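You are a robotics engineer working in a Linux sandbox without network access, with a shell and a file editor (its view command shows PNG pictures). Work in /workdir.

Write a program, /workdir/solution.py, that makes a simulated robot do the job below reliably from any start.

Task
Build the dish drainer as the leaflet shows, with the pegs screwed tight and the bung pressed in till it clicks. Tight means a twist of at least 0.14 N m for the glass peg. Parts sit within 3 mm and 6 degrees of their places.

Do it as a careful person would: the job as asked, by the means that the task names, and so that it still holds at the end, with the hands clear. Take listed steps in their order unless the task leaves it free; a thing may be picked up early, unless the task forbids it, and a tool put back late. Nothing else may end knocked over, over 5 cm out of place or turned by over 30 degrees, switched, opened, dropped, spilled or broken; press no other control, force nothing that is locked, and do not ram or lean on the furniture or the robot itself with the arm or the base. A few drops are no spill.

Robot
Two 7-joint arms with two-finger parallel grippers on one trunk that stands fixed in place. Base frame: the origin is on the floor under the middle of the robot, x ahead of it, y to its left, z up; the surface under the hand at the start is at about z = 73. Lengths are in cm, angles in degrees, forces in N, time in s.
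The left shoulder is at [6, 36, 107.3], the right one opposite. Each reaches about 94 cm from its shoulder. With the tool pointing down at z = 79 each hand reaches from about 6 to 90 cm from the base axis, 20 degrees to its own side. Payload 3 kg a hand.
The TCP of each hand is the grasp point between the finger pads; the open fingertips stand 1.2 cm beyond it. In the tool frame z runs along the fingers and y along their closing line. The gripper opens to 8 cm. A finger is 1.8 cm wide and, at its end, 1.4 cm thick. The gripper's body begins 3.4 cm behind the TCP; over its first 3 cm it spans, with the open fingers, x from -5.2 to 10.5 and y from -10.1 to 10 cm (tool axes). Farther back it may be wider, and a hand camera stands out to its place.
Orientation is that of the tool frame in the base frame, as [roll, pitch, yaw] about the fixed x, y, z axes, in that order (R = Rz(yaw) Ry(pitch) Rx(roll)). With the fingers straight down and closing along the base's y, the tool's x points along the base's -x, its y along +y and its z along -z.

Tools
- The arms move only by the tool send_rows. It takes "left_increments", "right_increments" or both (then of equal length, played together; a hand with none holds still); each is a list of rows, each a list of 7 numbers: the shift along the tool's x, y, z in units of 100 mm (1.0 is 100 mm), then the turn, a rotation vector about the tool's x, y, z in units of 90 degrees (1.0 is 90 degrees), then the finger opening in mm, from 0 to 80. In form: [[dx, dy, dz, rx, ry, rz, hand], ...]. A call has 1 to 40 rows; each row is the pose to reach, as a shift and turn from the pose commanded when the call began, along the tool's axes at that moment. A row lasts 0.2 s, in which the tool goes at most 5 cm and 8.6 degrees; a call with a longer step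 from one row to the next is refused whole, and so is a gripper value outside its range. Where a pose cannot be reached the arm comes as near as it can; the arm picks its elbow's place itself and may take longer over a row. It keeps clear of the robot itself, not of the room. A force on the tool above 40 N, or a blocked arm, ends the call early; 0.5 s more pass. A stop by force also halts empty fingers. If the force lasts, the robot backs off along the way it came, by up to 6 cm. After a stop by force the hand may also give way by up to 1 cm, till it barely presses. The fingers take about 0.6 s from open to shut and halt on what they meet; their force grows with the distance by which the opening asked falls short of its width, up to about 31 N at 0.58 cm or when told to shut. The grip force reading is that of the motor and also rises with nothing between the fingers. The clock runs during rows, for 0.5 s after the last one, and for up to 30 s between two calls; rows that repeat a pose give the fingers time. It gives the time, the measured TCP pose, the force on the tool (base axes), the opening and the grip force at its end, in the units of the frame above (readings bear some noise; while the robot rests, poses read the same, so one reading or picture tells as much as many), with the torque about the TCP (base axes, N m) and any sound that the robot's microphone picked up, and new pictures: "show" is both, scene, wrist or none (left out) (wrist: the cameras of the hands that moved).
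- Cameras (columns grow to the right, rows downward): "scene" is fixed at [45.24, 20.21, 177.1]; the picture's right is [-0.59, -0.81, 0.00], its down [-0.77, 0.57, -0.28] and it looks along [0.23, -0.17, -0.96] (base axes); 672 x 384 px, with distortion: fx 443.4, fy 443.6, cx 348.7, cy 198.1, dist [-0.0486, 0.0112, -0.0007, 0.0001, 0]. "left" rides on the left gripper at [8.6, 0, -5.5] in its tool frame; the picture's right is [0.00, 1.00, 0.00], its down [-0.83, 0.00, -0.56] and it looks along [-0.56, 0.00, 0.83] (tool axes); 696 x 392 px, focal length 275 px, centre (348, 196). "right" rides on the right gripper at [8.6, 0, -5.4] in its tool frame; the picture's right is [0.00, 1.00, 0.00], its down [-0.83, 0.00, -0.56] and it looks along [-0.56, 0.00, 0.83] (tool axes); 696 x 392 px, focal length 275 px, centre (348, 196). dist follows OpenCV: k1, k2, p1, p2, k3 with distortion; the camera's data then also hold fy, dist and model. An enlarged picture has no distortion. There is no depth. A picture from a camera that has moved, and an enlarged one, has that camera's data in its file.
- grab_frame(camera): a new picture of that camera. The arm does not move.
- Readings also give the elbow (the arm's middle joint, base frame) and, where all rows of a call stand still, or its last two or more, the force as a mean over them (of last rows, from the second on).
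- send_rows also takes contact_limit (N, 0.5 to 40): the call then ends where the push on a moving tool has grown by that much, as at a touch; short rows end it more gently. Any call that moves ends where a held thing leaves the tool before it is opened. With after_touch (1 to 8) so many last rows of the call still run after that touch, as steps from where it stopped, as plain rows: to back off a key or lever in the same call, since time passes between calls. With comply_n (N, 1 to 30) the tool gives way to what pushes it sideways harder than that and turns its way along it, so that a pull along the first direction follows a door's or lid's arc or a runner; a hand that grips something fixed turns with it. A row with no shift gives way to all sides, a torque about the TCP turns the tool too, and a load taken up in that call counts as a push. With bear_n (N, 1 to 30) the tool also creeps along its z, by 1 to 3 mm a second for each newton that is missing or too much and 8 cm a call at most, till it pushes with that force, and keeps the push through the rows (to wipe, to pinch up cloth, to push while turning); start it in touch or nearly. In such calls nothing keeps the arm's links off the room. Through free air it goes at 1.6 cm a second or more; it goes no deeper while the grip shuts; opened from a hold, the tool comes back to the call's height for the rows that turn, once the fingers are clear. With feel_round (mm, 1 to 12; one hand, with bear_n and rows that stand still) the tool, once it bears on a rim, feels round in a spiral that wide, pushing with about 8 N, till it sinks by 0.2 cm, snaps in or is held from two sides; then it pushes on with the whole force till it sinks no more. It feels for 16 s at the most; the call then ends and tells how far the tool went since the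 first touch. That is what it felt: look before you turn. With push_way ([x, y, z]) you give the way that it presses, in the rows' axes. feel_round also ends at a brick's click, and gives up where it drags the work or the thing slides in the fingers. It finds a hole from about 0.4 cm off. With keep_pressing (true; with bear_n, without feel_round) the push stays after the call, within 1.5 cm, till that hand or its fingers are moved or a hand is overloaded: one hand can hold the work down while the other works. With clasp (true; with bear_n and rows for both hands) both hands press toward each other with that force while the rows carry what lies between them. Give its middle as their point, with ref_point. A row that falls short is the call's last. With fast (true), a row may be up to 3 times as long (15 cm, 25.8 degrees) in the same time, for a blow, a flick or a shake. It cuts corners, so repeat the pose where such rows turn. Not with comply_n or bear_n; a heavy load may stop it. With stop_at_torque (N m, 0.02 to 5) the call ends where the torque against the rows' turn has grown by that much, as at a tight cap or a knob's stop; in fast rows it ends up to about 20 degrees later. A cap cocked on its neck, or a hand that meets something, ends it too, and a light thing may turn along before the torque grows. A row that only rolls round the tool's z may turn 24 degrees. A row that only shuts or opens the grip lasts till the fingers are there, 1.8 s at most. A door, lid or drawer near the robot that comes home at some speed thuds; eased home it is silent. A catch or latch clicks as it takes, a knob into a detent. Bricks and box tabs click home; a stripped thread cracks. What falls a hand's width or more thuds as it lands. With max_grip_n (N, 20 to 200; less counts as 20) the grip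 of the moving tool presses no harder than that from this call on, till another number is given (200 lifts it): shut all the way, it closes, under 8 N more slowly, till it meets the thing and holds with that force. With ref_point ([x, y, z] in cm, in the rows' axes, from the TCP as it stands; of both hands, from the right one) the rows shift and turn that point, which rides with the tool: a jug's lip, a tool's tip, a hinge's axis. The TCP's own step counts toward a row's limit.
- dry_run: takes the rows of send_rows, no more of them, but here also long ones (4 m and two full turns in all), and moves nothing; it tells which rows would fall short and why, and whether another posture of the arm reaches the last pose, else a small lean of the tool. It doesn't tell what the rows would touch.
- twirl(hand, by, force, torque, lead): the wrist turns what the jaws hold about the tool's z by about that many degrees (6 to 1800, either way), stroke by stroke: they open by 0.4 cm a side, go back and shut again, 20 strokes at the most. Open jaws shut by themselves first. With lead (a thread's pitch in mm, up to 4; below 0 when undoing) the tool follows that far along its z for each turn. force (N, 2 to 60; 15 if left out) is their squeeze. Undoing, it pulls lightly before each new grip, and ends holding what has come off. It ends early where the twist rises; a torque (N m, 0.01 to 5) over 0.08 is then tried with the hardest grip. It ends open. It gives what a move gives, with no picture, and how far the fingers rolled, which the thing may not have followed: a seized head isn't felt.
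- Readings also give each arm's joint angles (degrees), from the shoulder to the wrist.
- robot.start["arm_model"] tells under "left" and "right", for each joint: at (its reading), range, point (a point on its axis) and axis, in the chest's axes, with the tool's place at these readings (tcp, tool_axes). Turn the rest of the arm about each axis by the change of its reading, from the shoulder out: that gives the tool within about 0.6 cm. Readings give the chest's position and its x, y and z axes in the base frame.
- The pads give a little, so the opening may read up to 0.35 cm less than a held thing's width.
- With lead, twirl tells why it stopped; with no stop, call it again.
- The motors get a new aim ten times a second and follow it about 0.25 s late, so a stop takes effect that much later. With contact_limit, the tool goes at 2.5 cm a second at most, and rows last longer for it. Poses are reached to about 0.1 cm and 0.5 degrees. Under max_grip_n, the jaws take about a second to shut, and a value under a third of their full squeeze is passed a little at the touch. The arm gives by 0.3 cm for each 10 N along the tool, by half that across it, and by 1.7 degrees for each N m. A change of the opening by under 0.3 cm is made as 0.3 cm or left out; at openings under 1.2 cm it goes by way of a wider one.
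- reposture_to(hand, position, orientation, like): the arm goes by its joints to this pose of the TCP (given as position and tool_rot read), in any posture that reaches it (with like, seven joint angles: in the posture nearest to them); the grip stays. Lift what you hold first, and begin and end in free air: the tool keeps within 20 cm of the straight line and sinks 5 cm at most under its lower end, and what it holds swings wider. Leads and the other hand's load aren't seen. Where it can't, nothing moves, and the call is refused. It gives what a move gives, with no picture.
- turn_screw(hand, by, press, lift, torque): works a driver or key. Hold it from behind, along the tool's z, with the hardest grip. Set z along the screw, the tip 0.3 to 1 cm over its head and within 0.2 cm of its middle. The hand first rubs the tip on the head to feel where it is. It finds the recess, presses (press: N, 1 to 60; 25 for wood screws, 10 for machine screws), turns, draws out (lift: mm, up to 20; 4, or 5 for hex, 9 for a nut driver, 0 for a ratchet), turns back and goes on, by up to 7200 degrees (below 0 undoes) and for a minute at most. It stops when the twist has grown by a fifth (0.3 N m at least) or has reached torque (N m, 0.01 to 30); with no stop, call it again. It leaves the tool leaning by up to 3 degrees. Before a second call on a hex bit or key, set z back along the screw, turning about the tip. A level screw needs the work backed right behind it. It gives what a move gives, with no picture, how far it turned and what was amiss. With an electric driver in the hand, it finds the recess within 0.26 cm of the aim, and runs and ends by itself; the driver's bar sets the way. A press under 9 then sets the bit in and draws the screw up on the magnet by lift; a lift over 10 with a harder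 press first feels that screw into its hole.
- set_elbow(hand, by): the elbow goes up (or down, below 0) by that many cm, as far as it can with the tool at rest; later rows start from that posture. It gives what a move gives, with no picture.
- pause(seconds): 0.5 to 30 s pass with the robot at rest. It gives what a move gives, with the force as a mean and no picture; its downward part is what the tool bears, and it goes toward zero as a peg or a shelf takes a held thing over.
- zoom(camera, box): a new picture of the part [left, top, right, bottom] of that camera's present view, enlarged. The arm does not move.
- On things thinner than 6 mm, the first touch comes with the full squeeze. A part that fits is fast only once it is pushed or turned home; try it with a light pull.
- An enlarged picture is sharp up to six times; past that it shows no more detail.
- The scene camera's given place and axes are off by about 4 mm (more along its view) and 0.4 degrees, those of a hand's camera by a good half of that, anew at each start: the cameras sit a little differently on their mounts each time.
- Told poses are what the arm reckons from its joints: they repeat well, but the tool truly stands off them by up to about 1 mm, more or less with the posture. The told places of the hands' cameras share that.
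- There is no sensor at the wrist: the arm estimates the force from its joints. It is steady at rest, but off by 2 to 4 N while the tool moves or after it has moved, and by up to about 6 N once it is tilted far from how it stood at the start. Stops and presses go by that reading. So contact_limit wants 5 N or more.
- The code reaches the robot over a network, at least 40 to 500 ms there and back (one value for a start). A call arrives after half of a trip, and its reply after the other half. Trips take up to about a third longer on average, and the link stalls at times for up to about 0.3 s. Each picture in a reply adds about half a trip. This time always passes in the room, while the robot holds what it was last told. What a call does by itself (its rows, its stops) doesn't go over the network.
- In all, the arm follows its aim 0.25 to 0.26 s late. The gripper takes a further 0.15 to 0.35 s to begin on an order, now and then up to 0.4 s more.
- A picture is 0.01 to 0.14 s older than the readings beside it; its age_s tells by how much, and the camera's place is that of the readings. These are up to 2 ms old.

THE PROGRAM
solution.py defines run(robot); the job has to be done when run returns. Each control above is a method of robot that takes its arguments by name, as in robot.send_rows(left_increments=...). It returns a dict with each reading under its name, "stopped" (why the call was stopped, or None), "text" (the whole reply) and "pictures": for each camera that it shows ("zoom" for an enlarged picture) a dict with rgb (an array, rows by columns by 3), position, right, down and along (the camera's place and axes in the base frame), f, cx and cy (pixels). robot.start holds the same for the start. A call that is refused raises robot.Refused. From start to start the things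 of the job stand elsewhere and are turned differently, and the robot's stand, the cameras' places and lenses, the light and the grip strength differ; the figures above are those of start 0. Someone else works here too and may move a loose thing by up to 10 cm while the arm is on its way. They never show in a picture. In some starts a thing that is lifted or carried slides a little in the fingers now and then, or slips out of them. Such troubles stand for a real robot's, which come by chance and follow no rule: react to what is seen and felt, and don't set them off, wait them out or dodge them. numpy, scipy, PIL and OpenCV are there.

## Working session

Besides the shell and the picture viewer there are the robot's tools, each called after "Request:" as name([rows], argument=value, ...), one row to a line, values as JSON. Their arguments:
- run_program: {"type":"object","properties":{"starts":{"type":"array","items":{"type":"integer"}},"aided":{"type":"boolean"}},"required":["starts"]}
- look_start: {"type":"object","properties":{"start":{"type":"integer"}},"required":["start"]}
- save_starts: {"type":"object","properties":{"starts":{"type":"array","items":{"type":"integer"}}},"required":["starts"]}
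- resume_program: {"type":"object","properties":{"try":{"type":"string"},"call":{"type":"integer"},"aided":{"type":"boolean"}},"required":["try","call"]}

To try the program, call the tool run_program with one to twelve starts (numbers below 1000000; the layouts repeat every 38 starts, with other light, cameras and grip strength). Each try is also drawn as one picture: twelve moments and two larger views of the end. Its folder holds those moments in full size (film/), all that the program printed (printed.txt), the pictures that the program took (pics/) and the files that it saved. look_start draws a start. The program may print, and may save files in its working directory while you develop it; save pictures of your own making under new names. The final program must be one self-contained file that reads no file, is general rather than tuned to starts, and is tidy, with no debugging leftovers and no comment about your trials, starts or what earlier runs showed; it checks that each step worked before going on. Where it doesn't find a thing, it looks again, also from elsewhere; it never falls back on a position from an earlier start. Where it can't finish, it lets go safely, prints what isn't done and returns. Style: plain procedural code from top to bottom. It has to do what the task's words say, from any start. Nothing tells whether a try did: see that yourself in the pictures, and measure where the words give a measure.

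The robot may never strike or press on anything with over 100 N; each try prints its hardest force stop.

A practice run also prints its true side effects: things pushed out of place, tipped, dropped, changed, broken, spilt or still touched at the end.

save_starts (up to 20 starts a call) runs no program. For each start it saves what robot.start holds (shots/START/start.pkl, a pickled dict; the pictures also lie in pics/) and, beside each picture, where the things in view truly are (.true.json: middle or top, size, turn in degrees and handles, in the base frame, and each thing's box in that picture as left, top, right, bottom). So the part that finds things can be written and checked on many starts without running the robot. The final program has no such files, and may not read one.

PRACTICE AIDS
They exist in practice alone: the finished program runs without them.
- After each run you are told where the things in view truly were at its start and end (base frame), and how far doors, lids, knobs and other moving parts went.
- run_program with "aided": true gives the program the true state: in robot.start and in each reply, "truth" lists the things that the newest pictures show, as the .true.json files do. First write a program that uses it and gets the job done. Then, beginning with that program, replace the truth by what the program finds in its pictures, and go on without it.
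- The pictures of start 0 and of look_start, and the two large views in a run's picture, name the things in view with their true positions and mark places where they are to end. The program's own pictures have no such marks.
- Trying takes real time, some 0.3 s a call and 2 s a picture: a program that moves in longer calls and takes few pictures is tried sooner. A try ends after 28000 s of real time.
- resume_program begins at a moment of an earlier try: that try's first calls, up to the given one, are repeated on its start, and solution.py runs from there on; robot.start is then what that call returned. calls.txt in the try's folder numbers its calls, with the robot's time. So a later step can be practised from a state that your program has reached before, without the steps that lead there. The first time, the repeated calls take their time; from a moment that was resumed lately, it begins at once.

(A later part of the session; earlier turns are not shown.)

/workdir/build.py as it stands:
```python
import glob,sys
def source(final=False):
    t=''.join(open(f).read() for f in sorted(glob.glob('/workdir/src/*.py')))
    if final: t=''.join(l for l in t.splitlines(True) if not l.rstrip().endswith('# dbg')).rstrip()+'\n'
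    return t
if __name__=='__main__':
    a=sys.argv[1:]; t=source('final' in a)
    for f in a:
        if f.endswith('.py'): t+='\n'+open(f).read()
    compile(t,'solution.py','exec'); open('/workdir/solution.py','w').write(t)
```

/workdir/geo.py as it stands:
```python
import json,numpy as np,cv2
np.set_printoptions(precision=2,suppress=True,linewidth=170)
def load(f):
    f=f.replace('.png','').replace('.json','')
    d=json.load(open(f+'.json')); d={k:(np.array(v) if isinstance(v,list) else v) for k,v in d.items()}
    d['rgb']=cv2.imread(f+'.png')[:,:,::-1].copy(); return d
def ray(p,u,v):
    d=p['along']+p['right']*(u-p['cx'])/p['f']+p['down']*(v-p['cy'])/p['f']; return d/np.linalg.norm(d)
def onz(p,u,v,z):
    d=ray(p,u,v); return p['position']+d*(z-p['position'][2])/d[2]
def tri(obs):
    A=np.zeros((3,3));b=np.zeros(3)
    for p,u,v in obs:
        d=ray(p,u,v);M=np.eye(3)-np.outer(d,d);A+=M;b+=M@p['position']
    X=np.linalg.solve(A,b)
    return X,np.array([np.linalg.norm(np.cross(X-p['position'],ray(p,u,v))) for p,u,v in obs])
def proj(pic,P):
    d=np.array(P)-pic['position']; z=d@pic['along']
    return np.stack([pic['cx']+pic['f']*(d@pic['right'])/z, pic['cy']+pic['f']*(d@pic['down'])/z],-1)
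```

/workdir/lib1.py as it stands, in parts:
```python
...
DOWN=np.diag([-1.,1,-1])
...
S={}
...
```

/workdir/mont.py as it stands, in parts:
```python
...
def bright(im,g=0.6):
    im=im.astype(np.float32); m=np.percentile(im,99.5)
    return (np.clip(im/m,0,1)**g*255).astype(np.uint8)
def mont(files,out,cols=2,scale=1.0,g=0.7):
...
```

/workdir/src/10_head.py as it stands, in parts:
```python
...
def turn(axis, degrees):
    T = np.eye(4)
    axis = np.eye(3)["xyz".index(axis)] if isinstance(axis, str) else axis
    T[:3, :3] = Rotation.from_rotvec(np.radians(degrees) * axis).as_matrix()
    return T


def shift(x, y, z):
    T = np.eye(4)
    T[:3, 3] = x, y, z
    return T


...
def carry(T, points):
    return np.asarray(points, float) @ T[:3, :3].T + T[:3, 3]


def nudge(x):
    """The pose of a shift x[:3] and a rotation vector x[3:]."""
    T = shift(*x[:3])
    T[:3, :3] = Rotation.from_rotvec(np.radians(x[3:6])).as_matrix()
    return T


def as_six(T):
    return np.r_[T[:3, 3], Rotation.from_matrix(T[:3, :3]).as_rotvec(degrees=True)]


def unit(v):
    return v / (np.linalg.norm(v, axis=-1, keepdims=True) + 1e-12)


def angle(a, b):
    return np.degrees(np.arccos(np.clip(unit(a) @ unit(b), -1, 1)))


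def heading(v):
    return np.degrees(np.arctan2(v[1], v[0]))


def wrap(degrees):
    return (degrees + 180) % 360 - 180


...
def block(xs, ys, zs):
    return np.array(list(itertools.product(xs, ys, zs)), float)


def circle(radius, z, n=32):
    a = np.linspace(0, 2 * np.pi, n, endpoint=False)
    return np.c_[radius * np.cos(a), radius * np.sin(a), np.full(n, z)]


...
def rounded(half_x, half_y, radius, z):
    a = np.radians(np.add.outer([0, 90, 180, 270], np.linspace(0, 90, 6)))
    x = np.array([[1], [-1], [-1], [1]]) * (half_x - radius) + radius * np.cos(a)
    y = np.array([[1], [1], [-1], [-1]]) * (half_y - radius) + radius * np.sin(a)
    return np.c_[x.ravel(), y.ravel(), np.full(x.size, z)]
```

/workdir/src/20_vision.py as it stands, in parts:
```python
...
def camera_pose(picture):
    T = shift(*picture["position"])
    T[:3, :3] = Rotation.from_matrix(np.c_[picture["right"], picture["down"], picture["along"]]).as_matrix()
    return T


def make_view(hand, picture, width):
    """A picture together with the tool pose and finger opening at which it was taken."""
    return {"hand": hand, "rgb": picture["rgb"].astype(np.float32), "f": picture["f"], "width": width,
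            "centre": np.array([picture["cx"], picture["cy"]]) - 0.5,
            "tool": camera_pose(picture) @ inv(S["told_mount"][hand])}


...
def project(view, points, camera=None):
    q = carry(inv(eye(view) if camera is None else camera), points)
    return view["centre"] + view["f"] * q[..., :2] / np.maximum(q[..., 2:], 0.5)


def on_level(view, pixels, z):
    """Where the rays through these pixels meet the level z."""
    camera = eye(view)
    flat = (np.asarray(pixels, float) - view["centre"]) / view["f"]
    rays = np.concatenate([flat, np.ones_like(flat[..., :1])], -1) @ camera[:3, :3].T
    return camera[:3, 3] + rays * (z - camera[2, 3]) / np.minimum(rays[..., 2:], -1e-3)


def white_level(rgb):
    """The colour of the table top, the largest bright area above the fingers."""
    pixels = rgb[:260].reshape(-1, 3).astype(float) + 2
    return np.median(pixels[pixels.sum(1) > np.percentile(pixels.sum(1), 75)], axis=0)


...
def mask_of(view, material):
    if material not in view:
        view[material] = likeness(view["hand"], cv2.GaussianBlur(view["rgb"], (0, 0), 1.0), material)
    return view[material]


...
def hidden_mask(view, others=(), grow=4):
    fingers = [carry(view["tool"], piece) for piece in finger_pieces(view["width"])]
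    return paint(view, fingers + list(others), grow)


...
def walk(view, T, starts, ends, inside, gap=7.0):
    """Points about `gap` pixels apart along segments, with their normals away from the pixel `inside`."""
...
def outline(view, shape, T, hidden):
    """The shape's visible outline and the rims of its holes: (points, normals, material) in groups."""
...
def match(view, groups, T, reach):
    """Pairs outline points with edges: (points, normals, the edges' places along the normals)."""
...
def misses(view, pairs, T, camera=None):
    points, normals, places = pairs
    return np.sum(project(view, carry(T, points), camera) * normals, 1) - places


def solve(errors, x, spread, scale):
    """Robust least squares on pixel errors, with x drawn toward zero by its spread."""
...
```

View /workdir/v/a.png

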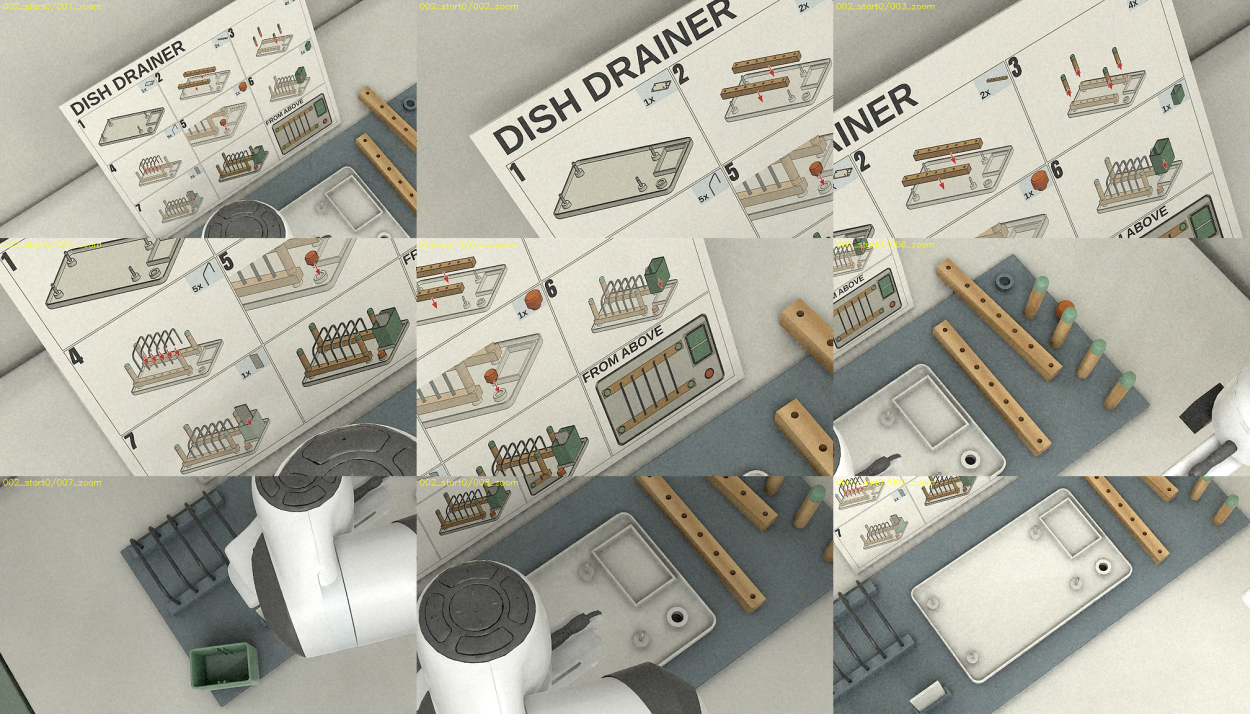

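View /workdir/v/b.png

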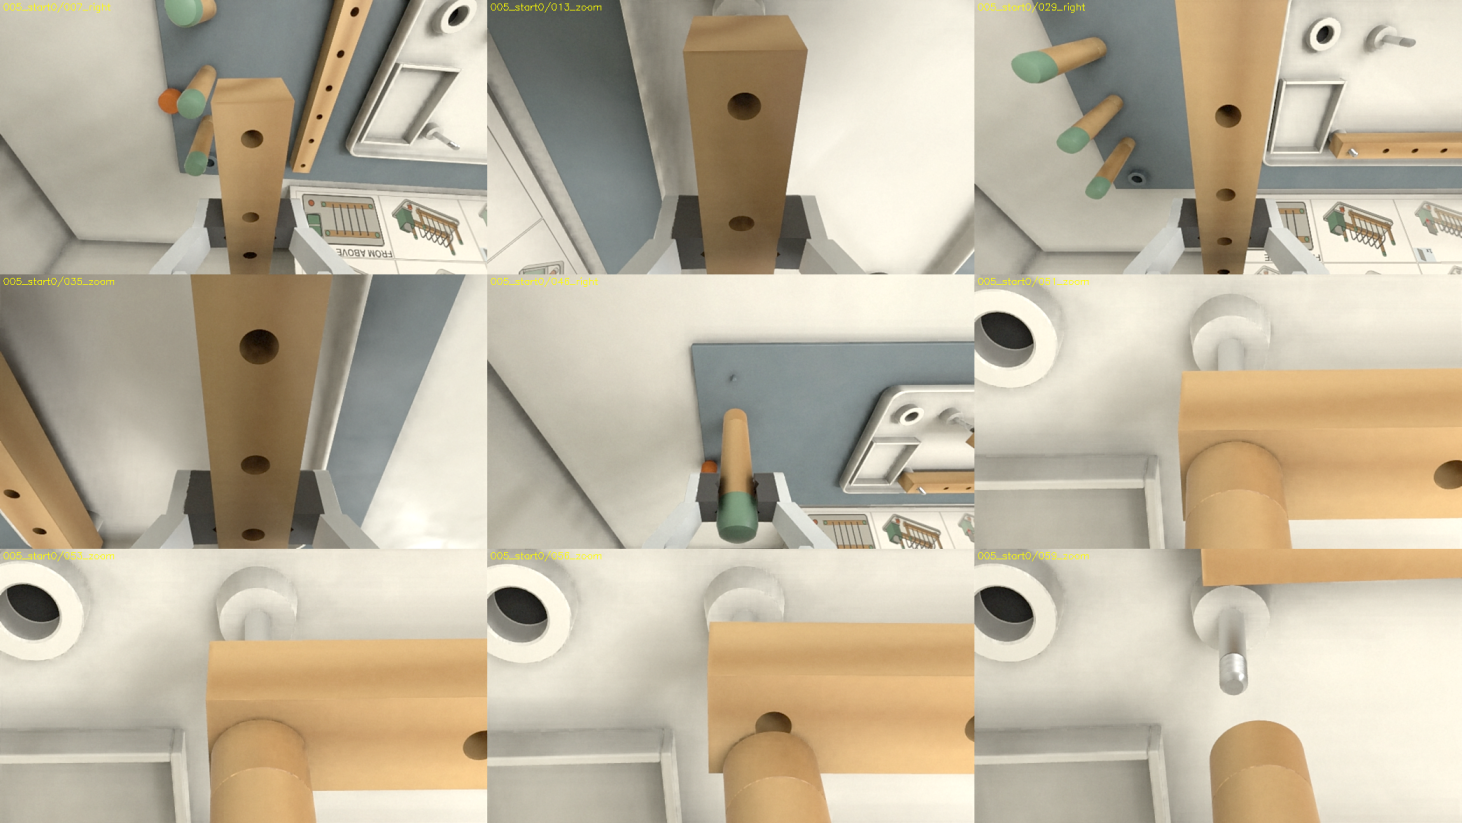

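```bash
cd /workdir && cat runs/006_start0/solution.py | sed -n '/^def run/,$p' | head -50; cat shots/0/pics/000_scene.true.json | python3 -c "
import json,sys
d=json.load(sys.stdin)
print(type(d)); 
for t in (d if isinstance(d,list) else d.get('things',d)): print(t)" | cut -c1-260 | head -24
cat > t9.py <<'E'
import geo,cv2,numpy as np,mont
ims=[]
for s in (0,8,12,3):
    p=geo.load(f'shots/{s}/pics/000_scene.png')
    X,Y=np.meshgrid(np.arange(115,15,-.25),np.arange(75,-75,-.25),indexing='ij')
    uv=geo.proj(p,np.stack([X,Y,X*0+73],-1)).astype(np.float32)
    im=mont.bright(cv2.remap(p['rgb'][:,:,::-1],uv,None,cv2.INTER_LINEAR))
    for x in range(20,115,10): cv2.line(im,(0,(115-x)*4),(12,(115-x)*4),(0,255,255)); cv2.putText(im,str(x),(14,(115-x)*4+4),0,.35,(0,255,255))
    for y in range(-70,75,10): cv2.putText(im,str(y),((75-y)*4-8,395),0,.35,(0,255,255))
    ims.append(im)
mont.mont(ims,'v/a.png',2,1,0)
E
python3 t9.py
```

```text
def run(robot):
    init(robot)
    print('wall',time.time())
    ho=[t['centre'] for t in robot.start['truth'] if 'peg' in t['name']]
    B=np.array([min(c[0] for c in ho)+10.5,ho[0][1]+33.5,74]); print('B',B)
    move('left',[50,42,100],att(),step=10,turn=20,fast=True)
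    for h,s in (('right',-1),('left',1)):
        for yaw,lean,dy,d in [(0,0,4,27),(35,-10,6,27),(-25,8,8,24)]:
            R=att(-s*yaw,lean); P=B+[0,s*dy,1.6]
            move(h,lookpose(P,R,d),R,step=10,turn=20,fast=True,hold=1)
            zoomat(h,P,1.3)
            if yaw==0:
                robot.zoom(camera=h,box=[150,235,330,345])
                robot.zoom(camera=h,box=[366,235,546,345])
        move(h,g=40,hold=1)
        robot.zoom(camera=h,box=[218,220,478,366])
        if h=='right': move(h,B+[-10.5,-33.5,18],att(),step=10,turn=20,fast=True)
    h='right'
    for k,z in enumerate([7.2,6.0]):
        p=B+[-10.5+5.8*k,-33.5,z]
        move(h,p+[0,0,6],g=36)
        move(h,p,step=3)
        move(h,g=0,hold=1)
        rel(h,[0,0,.3])
        zoomat(h,p-[0,0,3],2)
        move(h,g=36,hold=1)
        zoomat(h,p-[0,0,3],2)
        move(h,p+[0,0,6])
    print('wall',time.time())
<class 'dict'>
{'name': 'beech rail', 'centre': [72.5, -22.7, 75.0], 'size': [23.0, 2.2, 2.0], 'yaw': 0.0, 'tilt': 0, 'foot_top_z': [74.0, 76.0], 'box': [391, 94, 457, 170]}
{'name': 'beech rail', 'centre': [80.1, -30.2, 75.0], 'size': [23.0, 2.2, 2.0], 'yaw': 5.0, 'tilt': 0, 'foot_top_z': [74.0, 76.0], 'box': [392, 60, 462, 128]}
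{'name': 'plate hoop', 'centre': [79.5, 32.9, 78.8], 'size': [0.6, 11.8, 8.8], 'yaw': -90.0, 'tilt': 0, 'foot_top_z': [74.4, 83.2], 'box': [197, 212, 231, 257]}
{'name': 'plate hoop', 'centre': [79.5, 29.7, 78.8], 'size': [0.6, 11.8, 8.8], 'yaw': -90.0, 'tilt': 0, 'foot_top_z': [74.4, 83.2], 'box': [209, 204, 243, 249]}
{'name': 'plate hoop', 'centre': [79.5, 26.5, 78.8], 'size': [0.6, 11.8, 8.8], 'yaw': -90.0, 'tilt': 0, 'foot_top_z': [74.4, 83.2], 'box': [221, 196, 254, 241]}
{'name': 'plate hoop', 'centre': [79.5, 23.3, 78.8], 'size': [0.6, 11.8, 8.8], 'yaw': -90.0, 'tilt': 0, 'foot_top_z': [74.4, 83.2], 'box': [233, 188, 264, 232]}
{'name': 'plate hoop', 'centre': [79.5, 20.1, 78.8], 'size': [0.6, 11.8, 8.8], 'yaw': -90.0, 'tilt': 0, 'foot_top_z': [74.4, 83.2], 'box': [245, 179, 269, 213]}
{'name': 'cutlery holder', 'centre': [61.3, 32.1, 78.5], 'size': [5.6, 8.4, 9.0], 'yaw': -29.0, 'tilt': 0, 'foot_top_z': [74.0, 83.0], 'box': [237, 282, 285, 315]}
{'name': 'cutlery divider', 'centre': [64.2, 21.3, 79.2], 'size': [4.9, 0.4, 10.4], 'yaw': -90.0, 'tilt': 2, 'foot_top_z': [74.0, 84.4]}
{'name': 'glass peg', 'centre': [61.0, -35.0, 78.3], 'size': [1.9, 1.9, 8.6], 'yaw': 90.0, 'tilt': 0, 'foot_top_z': [74.0, 82.6], 'box': [485, 122, 502, 143]}
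{'name': 'glass peg', 'centre': [66.8, -35.0, 78.3], 'size': [1.9, 1.9, 8.6], 'yaw': 90.0, 'tilt': 0, 'foot_top_z': [74.0, 82.6], 'box': [469, 104, 486, 126]}
{'name': 'glass peg', 'centre': [72.6, -35.0, 78.3], 'size': [1.9, 1.9, 8.6], 'yaw': 90.0, 'tilt': 0, 'foot_top_z': [74.0, 82.6], 'box': [455, 87, 470, 110]}
{'name': 'glass peg', 'centre': [78.4, -35.0, 78.3], 'size': [1.9, 1.9, 8.6], 'yaw': 90.0, 'tilt': 0, 'foot_top_z': [74.0, 82.6], 'box': [440, 70, 455, 94]}
{'name': 'drain bung', 'centre': [75.4, -38.7, 75.1], 'size': [2.4, 2.4, 2.2], 'yaw': 101.0, 'tilt': 0, 'foot_top_z': [74.0, 76.2], 'box': [458, 84, 469, 93]}
{'name': 'drainer base', 'centre': [71.5, -1.5, 76.2], 'size': [32.0, 19.0, 4.5], 'yaw': -90.0, 'tilt': 0, 'foot_top_z': [74.0, 78.5], 'box': [335, 118, 431, 206]}
{'name': 'grey parts board', 'centre': [72.5, -1.5, 74.8], 'size': [76.0, 30.0, 3.6], 'yaw': -90.0, 'tilt': 0, 'foot_top_z': [73.0, 76.6], 'box': [191, 59, 509, 326]}
```

View /workdir/v/a.png

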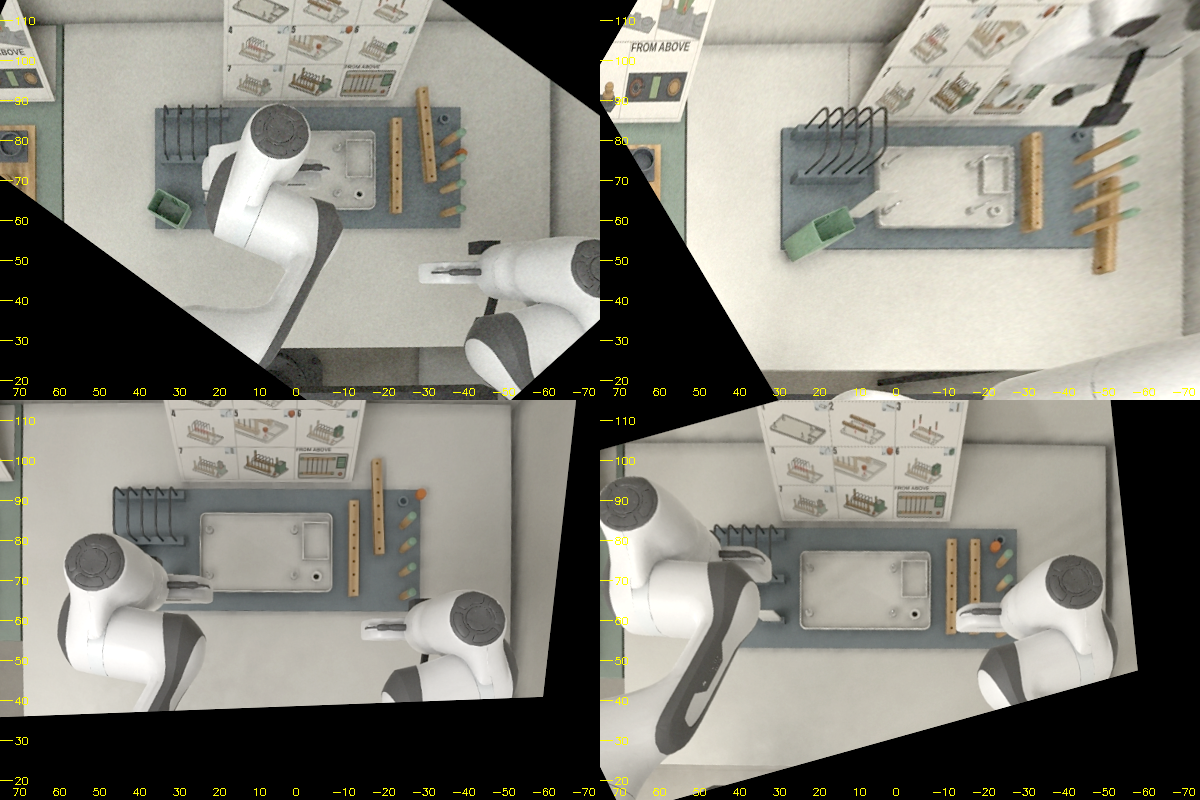

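```bash
cd /workdir
cat > src/15_parts.py <<'E'


# ---------------------------------------------------------------- the kit
# A part's frame has z up as it is fitted, and its origin in the middle of its underside. The base's frame
# has x toward the leaflet and y toward the hoops; its origin lies on the parts board.

BOARD_THICKNESS = 1.0
STUDS = [(x, y) for x in (5.5, -5.5) for y in (-6.8, 13.8)]
STUD_TOP, BOSS_TOP, RAIL_HEIGHT = 4.5, 1.6, 2.0
RAIL_HOLES = (-10.3, -6.4, -3.2, 0.0, 3.2, 6.4, 10.3)
DRAIN = (-5.8, -12.2, 1.57)
FRAME = (2.83, -11.98)

BASE = {"pieces": [(np.vstack([rounded(9.5, 16.0, 1.38, z) for z in (0.53, 1.73)]), "white")],
        "rims": [(circle(0.72, DRAIN[2]) + (DRAIN[0], DRAIN[1], 0), UP, "hole")]}
E
cat > src/30_motion.py <<'E'


# ---------------------------------------------------------------- moving

def side_of(hand):
    return 1 if hand == "left" else -1


def other(hand):
    return HANDS[hand == "left"]


def reading(hand, name):
    return np.array(S["reply"][hand + "_" + name])


def tool(hand):
    T = shift(*reading(hand, "position"))
    T[:3, :3] = Rotation.from_euler("xyz", reading(hand, "tool_rot"), degrees=True).as_matrix()
    return T


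def facing(position, yaw=0, lean=0):
    """A tool pose; with lean above 0 the fingers point away from the camera's side."""
    return shift(*position) @ turn("z", yaw) @ turn("y", -lean) @ DOWN


def posture(hand, T):
    """For tool poses T: the span from shoulder to wrist, the wrist's bend, and its roll from mid-range."""
    z = T[..., :3, 2]
    flange = T[..., :3, 3] - 20.7 * z - S["shoulder"][hand]
    forearm = flange
    for _ in range(3):
        outward = unit(forearm - z * np.sum(forearm * z, -1, keepdims=True))
        wrist = flange - 8.8 * outward
        span = np.linalg.norm(wrist, axis=-1)
        dip = np.arccos(np.clip((span ** 2 + 39.28 ** 2 - 32.66 ** 2) / (2 * span * 39.28), -1, 1))
        slope = (np.arcsin(wrist[..., 2] / span) - dip - np.radians(12.1))[..., None]
        forearm = unit(wrist * (1, 1, 0)) * np.cos(slope) + UP * np.sin(slope)
    bend = np.degrees(np.arccos(np.clip(np.sum(forearm * z, -1), -1, 1)))
    bend *= np.sign(np.sum(outward * flange, -1))
    roll = np.degrees(np.arctan2(-np.sum(outward * T[..., :3, 1], -1), -np.sum(outward * T[..., :3, 0], -1)))
    return span, bend, wrap(roll + 45 * side_of(hand))


def strain(hand, T):
    """What it costs the arm to hold the tool at T; infinite where it can't."""
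    span, bend, roll = posture(hand, T)
    cost = (np.maximum(span - 68, 0) ** 2 / 3 + np.maximum(30 - bend, 0) / 8
            + np.abs(roll - 45 * side_of(hand)) / 200 + np.maximum(np.abs(roll) - 125, 0) / 15)
    return np.where((span < 71.2) & (span > 28) & (bend > 12) & (np.abs(roll) < 148), cost, np.inf)


def lean_and_yaw(hand, T):
    """Splits a tool pose into its lean, as a rotation vector, and its yaw within the wrist's range."""
    lean = unit(np.cross(-UP, T[:3, 2])) * angle(-UP, T[:3, 2])
    yaw = heading((inv(nudge(np.r_[0, 0, 0, lean])) @ T @ DOWN)[:3, 0])
    about = heading(T[:3, 3] - S["shoulder"][hand]) + posture(hand, T)[2] - 45 * side_of(hand)
    return np.r_[T[:3, 3], lean, about + wrap(yaw - about)]


def line(hand, start, end, step=4.0, swing=7.0):
    """Evenly spaced tool poses after `start`, up to `end`."""
    a, b = lean_and_yaw(hand, start), lean_and_yaw(hand, end)
    d = b - a
    n = int(max(np.linalg.norm(d[:3]) / step, np.linalg.norm(d[3:]) / swing)) + 1
    return [nudge(x[:6]) @ turn("z", x[6]) @ DOWN for x in a + np.arange(1, n + 1)[:, None] * d / n]


def send(hand, poses, opening=None, **options):
    """Plays tool poses as rows. Returns whether the call ran to its end."""
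    if opening is not None:
        S["opening"][hand] = opening
    while poses:
        rows = [as_six(inv(S["aim"][hand]) @ T) for T in poses[:40]]
        rows = list(itertools.takewhile(lambda x: np.linalg.norm(x[3:]) < 160, rows))
        increments = [list(x / (10, 10, 10, 90, 90, 90)) + [10 * S["opening"][hand]] for x in rows]
        S["reply"] = S["robot"].send_rows(**{hand + "_increments": increments}, **options)
        S["aim"][hand], poses = poses[len(rows) - 1], poses[len(rows):]
        short = as_six(inv(S["aim"][hand]) @ tool(hand))
        told(hand, len(rows), options)  # dbg
        if S["reply"]["stopped"] or "bear_n" in options or np.abs(short / (1, 1, 1, 3, 3, 3)).max() > 1:
            S["aim"][hand] = tool(hand)
        if S["reply"]["stopped"]:
            return False
    return True


def move(hand, T, opening=None, step=4.0, **options):
    return send(hand, line(hand, S["aim"][hand], T, step), opening, **options)


def grip(hand, opening):
    send(hand, [S["aim"][hand]], opening)
    return float(reading(hand, "width"))


def hurry(hand, T, opening=None):
    """A quick move of the empty hand through free air."""
    poses = line(hand, S["aim"][hand], T, 9.0, 18.0)
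    return send(hand, poses + poses[-1:], opening, fast=True)


def park_pose(hand):
    return facing((46, 46 * side_of(hand), S["table"] + 30))
E
cat > src/40_look.py <<'E'


# ---------------------------------------------------------------- looking

def snap(hand, box=(0, 0, 696, 392)):
    picture = S["robot"].zoom(camera=hand, box=[int(round(b)) for b in box])["pictures"]["zoom"]
    view = make_view(hand, picture, float(reading(hand, "width")))
    keep(view)  # dbg
    return view


def look(hand, points, most=4.0):
    """A picture that is enlarged, by `most` at the most, to show these points."""
    size = np.array([696, 392])
    whole = {"hand": hand, "tool": tool(hand), "f": S["focal"][hand], "centre": size / 2}
    pixels = np.clip(project(whole, points), 0, size)
    low, high = pixels.min(0), pixels.max(0)
    half = size / 2 * np.clip(np.max((high - low + 30) / size), 1 / most, 1)
    middle = np.clip((low + high) / 2, half, size - half)
    return snap(hand, np.r_[middle - half, middle + half])


def viewpoint(hand, target, distance, yaw=0, lean=0):
    """The tool pose at which the camera has the target in the middle of its picture."""
    T = facing((0, 0, 0), yaw, lean)
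    return shift(*(target - carry(T @ S["mount"][hand], (0, 0, distance)))) @ T


def find_base(view):
    """A first guess at the base's pose: the white oblong that the blue-grey board surrounds."""
    board = cv2.morphologyEx((mask_of(view, "board") > 0.5).astype(np.uint8), cv2.MORPH_OPEN, np.ones((3, 3)))
    white = ((mask_of(view, "white") > 0.5) & (board == 0)).astype(np.uint8)
    white = cv2.morphologyEx(cv2.morphologyEx(white, cv2.MORPH_CLOSE, np.ones((3, 3))), cv2.MORPH_OPEN, np.ones((9, 9)))
    for contour in cv2.findContours(white, cv2.RETR_LIST, cv2.CHAIN_APPROX_SIMPLE)[0]:
        flat = on_level(view, contour[:, 0], S["table"] + BOARD_THICKNESS + 1.2)[:, :2].astype(np.float32)
        centre, size, yaw = cv2.minAreaRect(flat)
        if abs(min(size) - 19) < 3.5 and abs(max(size) - 32) < 4.5:
            yaw = (yaw + 90 * (size[0] > size[1]) + 90) % 180 - 90
            guess = shift(*centre, S["table"] + BOARD_THICKNESS) @ turn("z", yaw)
            T, quality = fit(BASE, guess, [view], [2, 2, 1, 0.3, 0.3, 3], 1.5)
            if quality > 0.5:
                return T
    return None


def pad_edges(view, reach):
    """Pairs the edges of the black finger pads, whose places are known, with those in the view."""
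    groups = []
    for side in (-1, 1):
        def at(x, y, z):
            return np.array([[x, side * (view["width"] / 2 + y), z]])
        for start, end, inside in ((at(0.865, 0.94, -0.3), at(0.865, 0.94, 0.7), at(0.865, 0.5, 0)),
                                   (at(-0.7, 0.8, -0.577), at(0.7, 0.8, -0.577), at(0, 0.5, -0.577)),
                                   (at(0.865, 0.35, 0.964), at(0.865, 0.85, 0.964), at(0.865, 0.5, 0)),
                                   (at(-0.852, 0.35, -0.556), at(-0.852, 0.75, -0.556), at(0, 0.5, -0.577))):
            points, normals = walk(view, view["tool"], start, end, project(view, carry(view["tool"], inside[0])), 5)
            pixels = project(view, carry(view["tool"], points))
            keep = np.all((pixels > 5) & (pixels < np.array(view["rgb"].shape[1::-1]) - 6), axis=1)
            if keep.any():
                groups.append((points[keep], normals[keep], "dark"))
    return match(view, groups, view["tool"], reach)


def calibrate(hand, base_views, pad_views):
    """Finds where the hand's camera truly sits, and the base's pose, from the base's outline and the pads."""
    told, guess = S["told_mount"][hand], S["base"]
    spread = np.r_[[0.5] * 3, [0.4] * 3, 1, 1, 0.5, 0.03, 0.03, 2, [0.04] * 6 * len(base_views)]
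    x = np.zeros(len(spread))

    def base_in(k, x):
        wobble = base_views[k]["tool"] @ nudge(x[12 + 6 * k:18 + 6 * k]) @ inv(base_views[k]["tool"])
        return wobble @ guess @ nudge(x[6:12])

    def errors(x):
        mount = told @ nudge(x[:6])
        return np.concatenate(
            [misses(v, p, base_in(k, x), v["tool"] @ mount) for k, (v, p) in enumerate(zip(base_views, on_base))]
            + [0.5 * misses(v, p, v["tool"], v["tool"] @ mount) for v, p in zip(pad_views, on_pads)])

    for reach, pad_reach in ((16, 0), (10, 0), (6, 0), (4, 0), (4, 20), (4, 20), (3, 10), (3, 10), (3, 5), (3, 4)):
        S["mount"][hand] = told @ nudge(x[:6])
        on_base = [match(v, outline(v, BASE, base_in(k, x), hidden_mask(v)), base_in(k, x), reach)
                   for k, v in enumerate(base_views)]
        on_pads = [pad_edges(v, pad_reach) for v in pad_views if pad_reach]
        x = solve(errors, x, spread, 0.4 * max(reach, pad_reach / 2))
    S["mount"][hand] = told @ nudge(x[:6])
    note("calibrated", hand, x[:6], "base", as_six(guess @ nudge(x[6:12])), np.mean(np.abs(errors(x)) < 1))  # dbg
    return guess @ nudge(x[6:12]), np.mean(np.abs(errors(x)) < 1)


def learn_camera(hand):
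    side = side_of(hand)
    base_views, pad_views = [], []
    for yaw, lean, offset, distance in ((25, 8, 8, 24), (0, 0, 4, 27), (-35, -10, 6, 27)):
        target = carry(S["base"], (0, side * offset, BOSS_TOP))
        hurry(hand, viewpoint(hand, target, distance, side * yaw, lean), 8.0)
        base_views.append(snap(hand, (80, 45, 616, 347)))
        if yaw == 0:
            pad_views += [snap(hand, (150, 235, 330, 345)), snap(hand, (366, 235, 546, 345))]
    grip(hand, 4.0)
    pad_views.append(snap(hand, (218, 220, 478, 366)))
    return calibrate(hand, base_views, pad_views)


def wake(robot):
    """Takes in the start's readings."""
    S.update(robot=robot, reply=robot.start, table=73.0, aim={}, opening={}, shoulder={}, told_mount={},
             mount={}, white={}, focal={}, held={}, parts=[])
    chest = np.array(robot.start["chest axes"]).T
    for hand in HANDS:
        picture = robot.start["pictures"][hand]
        S["aim"][hand], S["opening"][hand] = tool(hand), 8.0
        S["shoulder"][hand] = robot.start["chest position"] + chest @ robot.start["arm_model"][hand]["point"][0]
        S["mount"][hand] = S["told_mount"][hand] = inv(tool(hand)) @ camera_pose(picture)
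        S["white"][hand], S["focal"][hand] = white_level(picture["rgb"]), picture["f"]
E
cat > src/90_dbg.py <<'E'
import os, pickle, time, traceback  # dbg
np.set_printoptions(precision=2, suppress=True, linewidth=220)  # dbg
def note(*a):  # dbg
    if S.get("logfile") == "-": return print(*a)  # dbg
    with open(S.get("logfile", "log.txt"), "a") as f: print(S.get("reply", {}).get("time_s", ""), "#%d" % S.get("calls", 0), *a, file=f)  # dbg
def draw(view, pairs, T):  # dbg
    im = view.setdefault("dbg", np.ascontiguousarray(np.clip(view["rgb"] * 190 / S["white"][view["hand"]][1], 0, 255).astype(np.uint8)[:, :, ::-1]))  # dbg
    for p, r in zip(project(view, carry(T, pairs[0])), misses(view, pairs, T)):  # dbg
        cv2.circle(im, (int(round(p[0])), int(round(p[1]))), 1, (0, 255, 0) if abs(r) < 1.5 else (0, 0, 255), -1)  # dbg
    if "tag" in view: cv2.imwrite(view["tag"] + ".jpg", im)  # dbg
def keep(view):  # dbg
    S["calls"] = S.get("calls", 0) + 1; S["pics"] = S.get("pics", 2) + 1  # dbg
    view["tag"] = "d%04d" % S["calls"]; note("pic", view["hand"], view["tag"], "f%.0f" % view["f"], "w", view["width"])  # dbg
def told(hand, n, options):  # dbg
    S["calls"] = S.get("calls", 0) + 1; r = S["reply"]; T = tool(hand); A = S["aim"][hand]  # dbg
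    more = " | ".join(l for l in r["text"].split("\n") if not l.startswith(("left_", "right_", "chest", "time_s")) and "joints allow" not in l)  # dbg
    note("  ", hand[0], n, T[:3, 3], "tilt%.0f" % angle(-UP, T[:3, 2]), "e", T[:3, 3] - A[:3, 3], Rotation.from_matrix(T[:3, :3] @ A[:3, :3].T).as_rotvec(degrees=True).round(1), "F", reading(hand, "contact_force"), "T", reading(hand, "torque"), "w", reading(hand, "width"), "q", reading(hand, "joint angles")[[2, 3, 4, 5, 6]].round(0), options or "", more)  # dbg
E
cat > e5.py <<'E'
def run(robot):
    wake(robot)
    print('wall',time.time())
    hurry('left',park_pose('left'))
    h='right'
    hurry(h,facing((54,0,110)))
    v=snap(h); S['base']=find_base(v)
    note('base',as_six(S['base']))
    for h in ('right','left'):
        s=side_of(h)
        T,q=learn_camera(h); S['base']=T
        for yaw in (35,-35):
            hurry(h,viewpoint(h,carry(T,(1,28*s,0)),38,s*yaw),8.0); snap(h)
        if h=='right':
            ob=[t['centre'] for t in robot.start['truth'] if 'bung' in t['name']]
            if ob:
                for yaw in (35,-35):
                    for lean in (0,10,20,30):
                        P=viewpoint(h,np.array(ob[0]),22,yaw,lean)
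                        if strain(h,P)<3: break
                    hurry(h,P); look(h,np.array(ob[0])+block((-5,5),(-5,5),(0,)))
        else:
            for yaw in (35,-35):
                hurry(h,viewpoint(h,carry(T,(-5,26,4)),26,yaw),8.0); snap(h)
        hurry(h,park_pose(h))
    pickle.dump({k:S[k] for k in ('mount','base','told_mount','white')},open('state.pkl','wb'))
    if abs(S['base'][0,3]-71.5)<1:
        h='right'; x=S['base'][0,3]-24
        for yaw,lean,roll in [(90,-40,0),(90,-50,0),(90,-60,0),(90,-70,0),(90,30,0),(90,40,0),(90,50,0),(0,0,20),(0,0,35),(0,0,-35)]:
            P=shift(x,-25,82)@turn('x',roll)@facing((0,0,0),yaw,lean)
            note('plan',yaw,lean,roll,posture(h,P))
            hurry(h,P,2.4); move(h,shift(0,0,-8.5)@P,contact_limit=6); print(yaw,lean,roll,tool(h)[2,3]-73); move(h,P)
    print('wall',time.time())
E
python3 build.py e5.py && python3 - <<'E'
import pickle,build
exec(build.source())
class R: pass
for s in (0,3,8):
    r=R(); r.start=pickle.load(open(f'shots/{s}/start.pkl','rb')); wake(r)
    for h in HANDS: print(h,np.array(posture(h,tool(h))),reading(h,'joint angles'),lean_and_yaw(h,tool(h)), np.array(posture(h,turn('z',0)@facing(tool(h)[:3,3],60))))
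E
```

```text
left [53.79 55.59 66.85] [ 17.7  14.1   4.3 110.4  -1.3  55.7  22.7] [ 62.47  13.46 100.35  -0.    -0.     0.     0.1 ] [ 53.79  55.59 126.75]
right [ 36.28  51.01 -61.87] [ 10.2 -18.1   6.8 147.    2.7  51.   14.8] [ 46.08 -23.71 101.44  -0.    -0.     0.     0.2 ] [36.28 51.01 -2.07]
left [49.32 58.91 48.39] [  3.4   0.4  -0.1 120.6   0.   59.    3.4] [ 60.31  32.88 105.38  -0.    -0.     0.     0.1 ] [ 49.32  58.91 108.29]
right [ 43.94  52.67 -65.46] [ 15.4  -4.8   5.1 132.1   0.5  52.7  20.1] [ 52.77 -18.46 102.05  -0.    -0.     0.     0.1 ] [43.94 52.67 -5.56]
left [55.03 59.12 69.03] [ 19.1  13.6   5.3 107.2  -1.5  59.2  25. ] [ 62.12  11.02 102.84   0.    -0.1    0.    -0.  ] [ 55.07  59.25 129.  ]
right [ 38.87  60.38 -45.5 ] [  0.3 -22.6   0.3 142.1   0.1  60.4   0.5] [ 47.81 -35.56 107.2    0.    -0.1    0.     0.1 ] [38.9  60.49 14.4 ]
```

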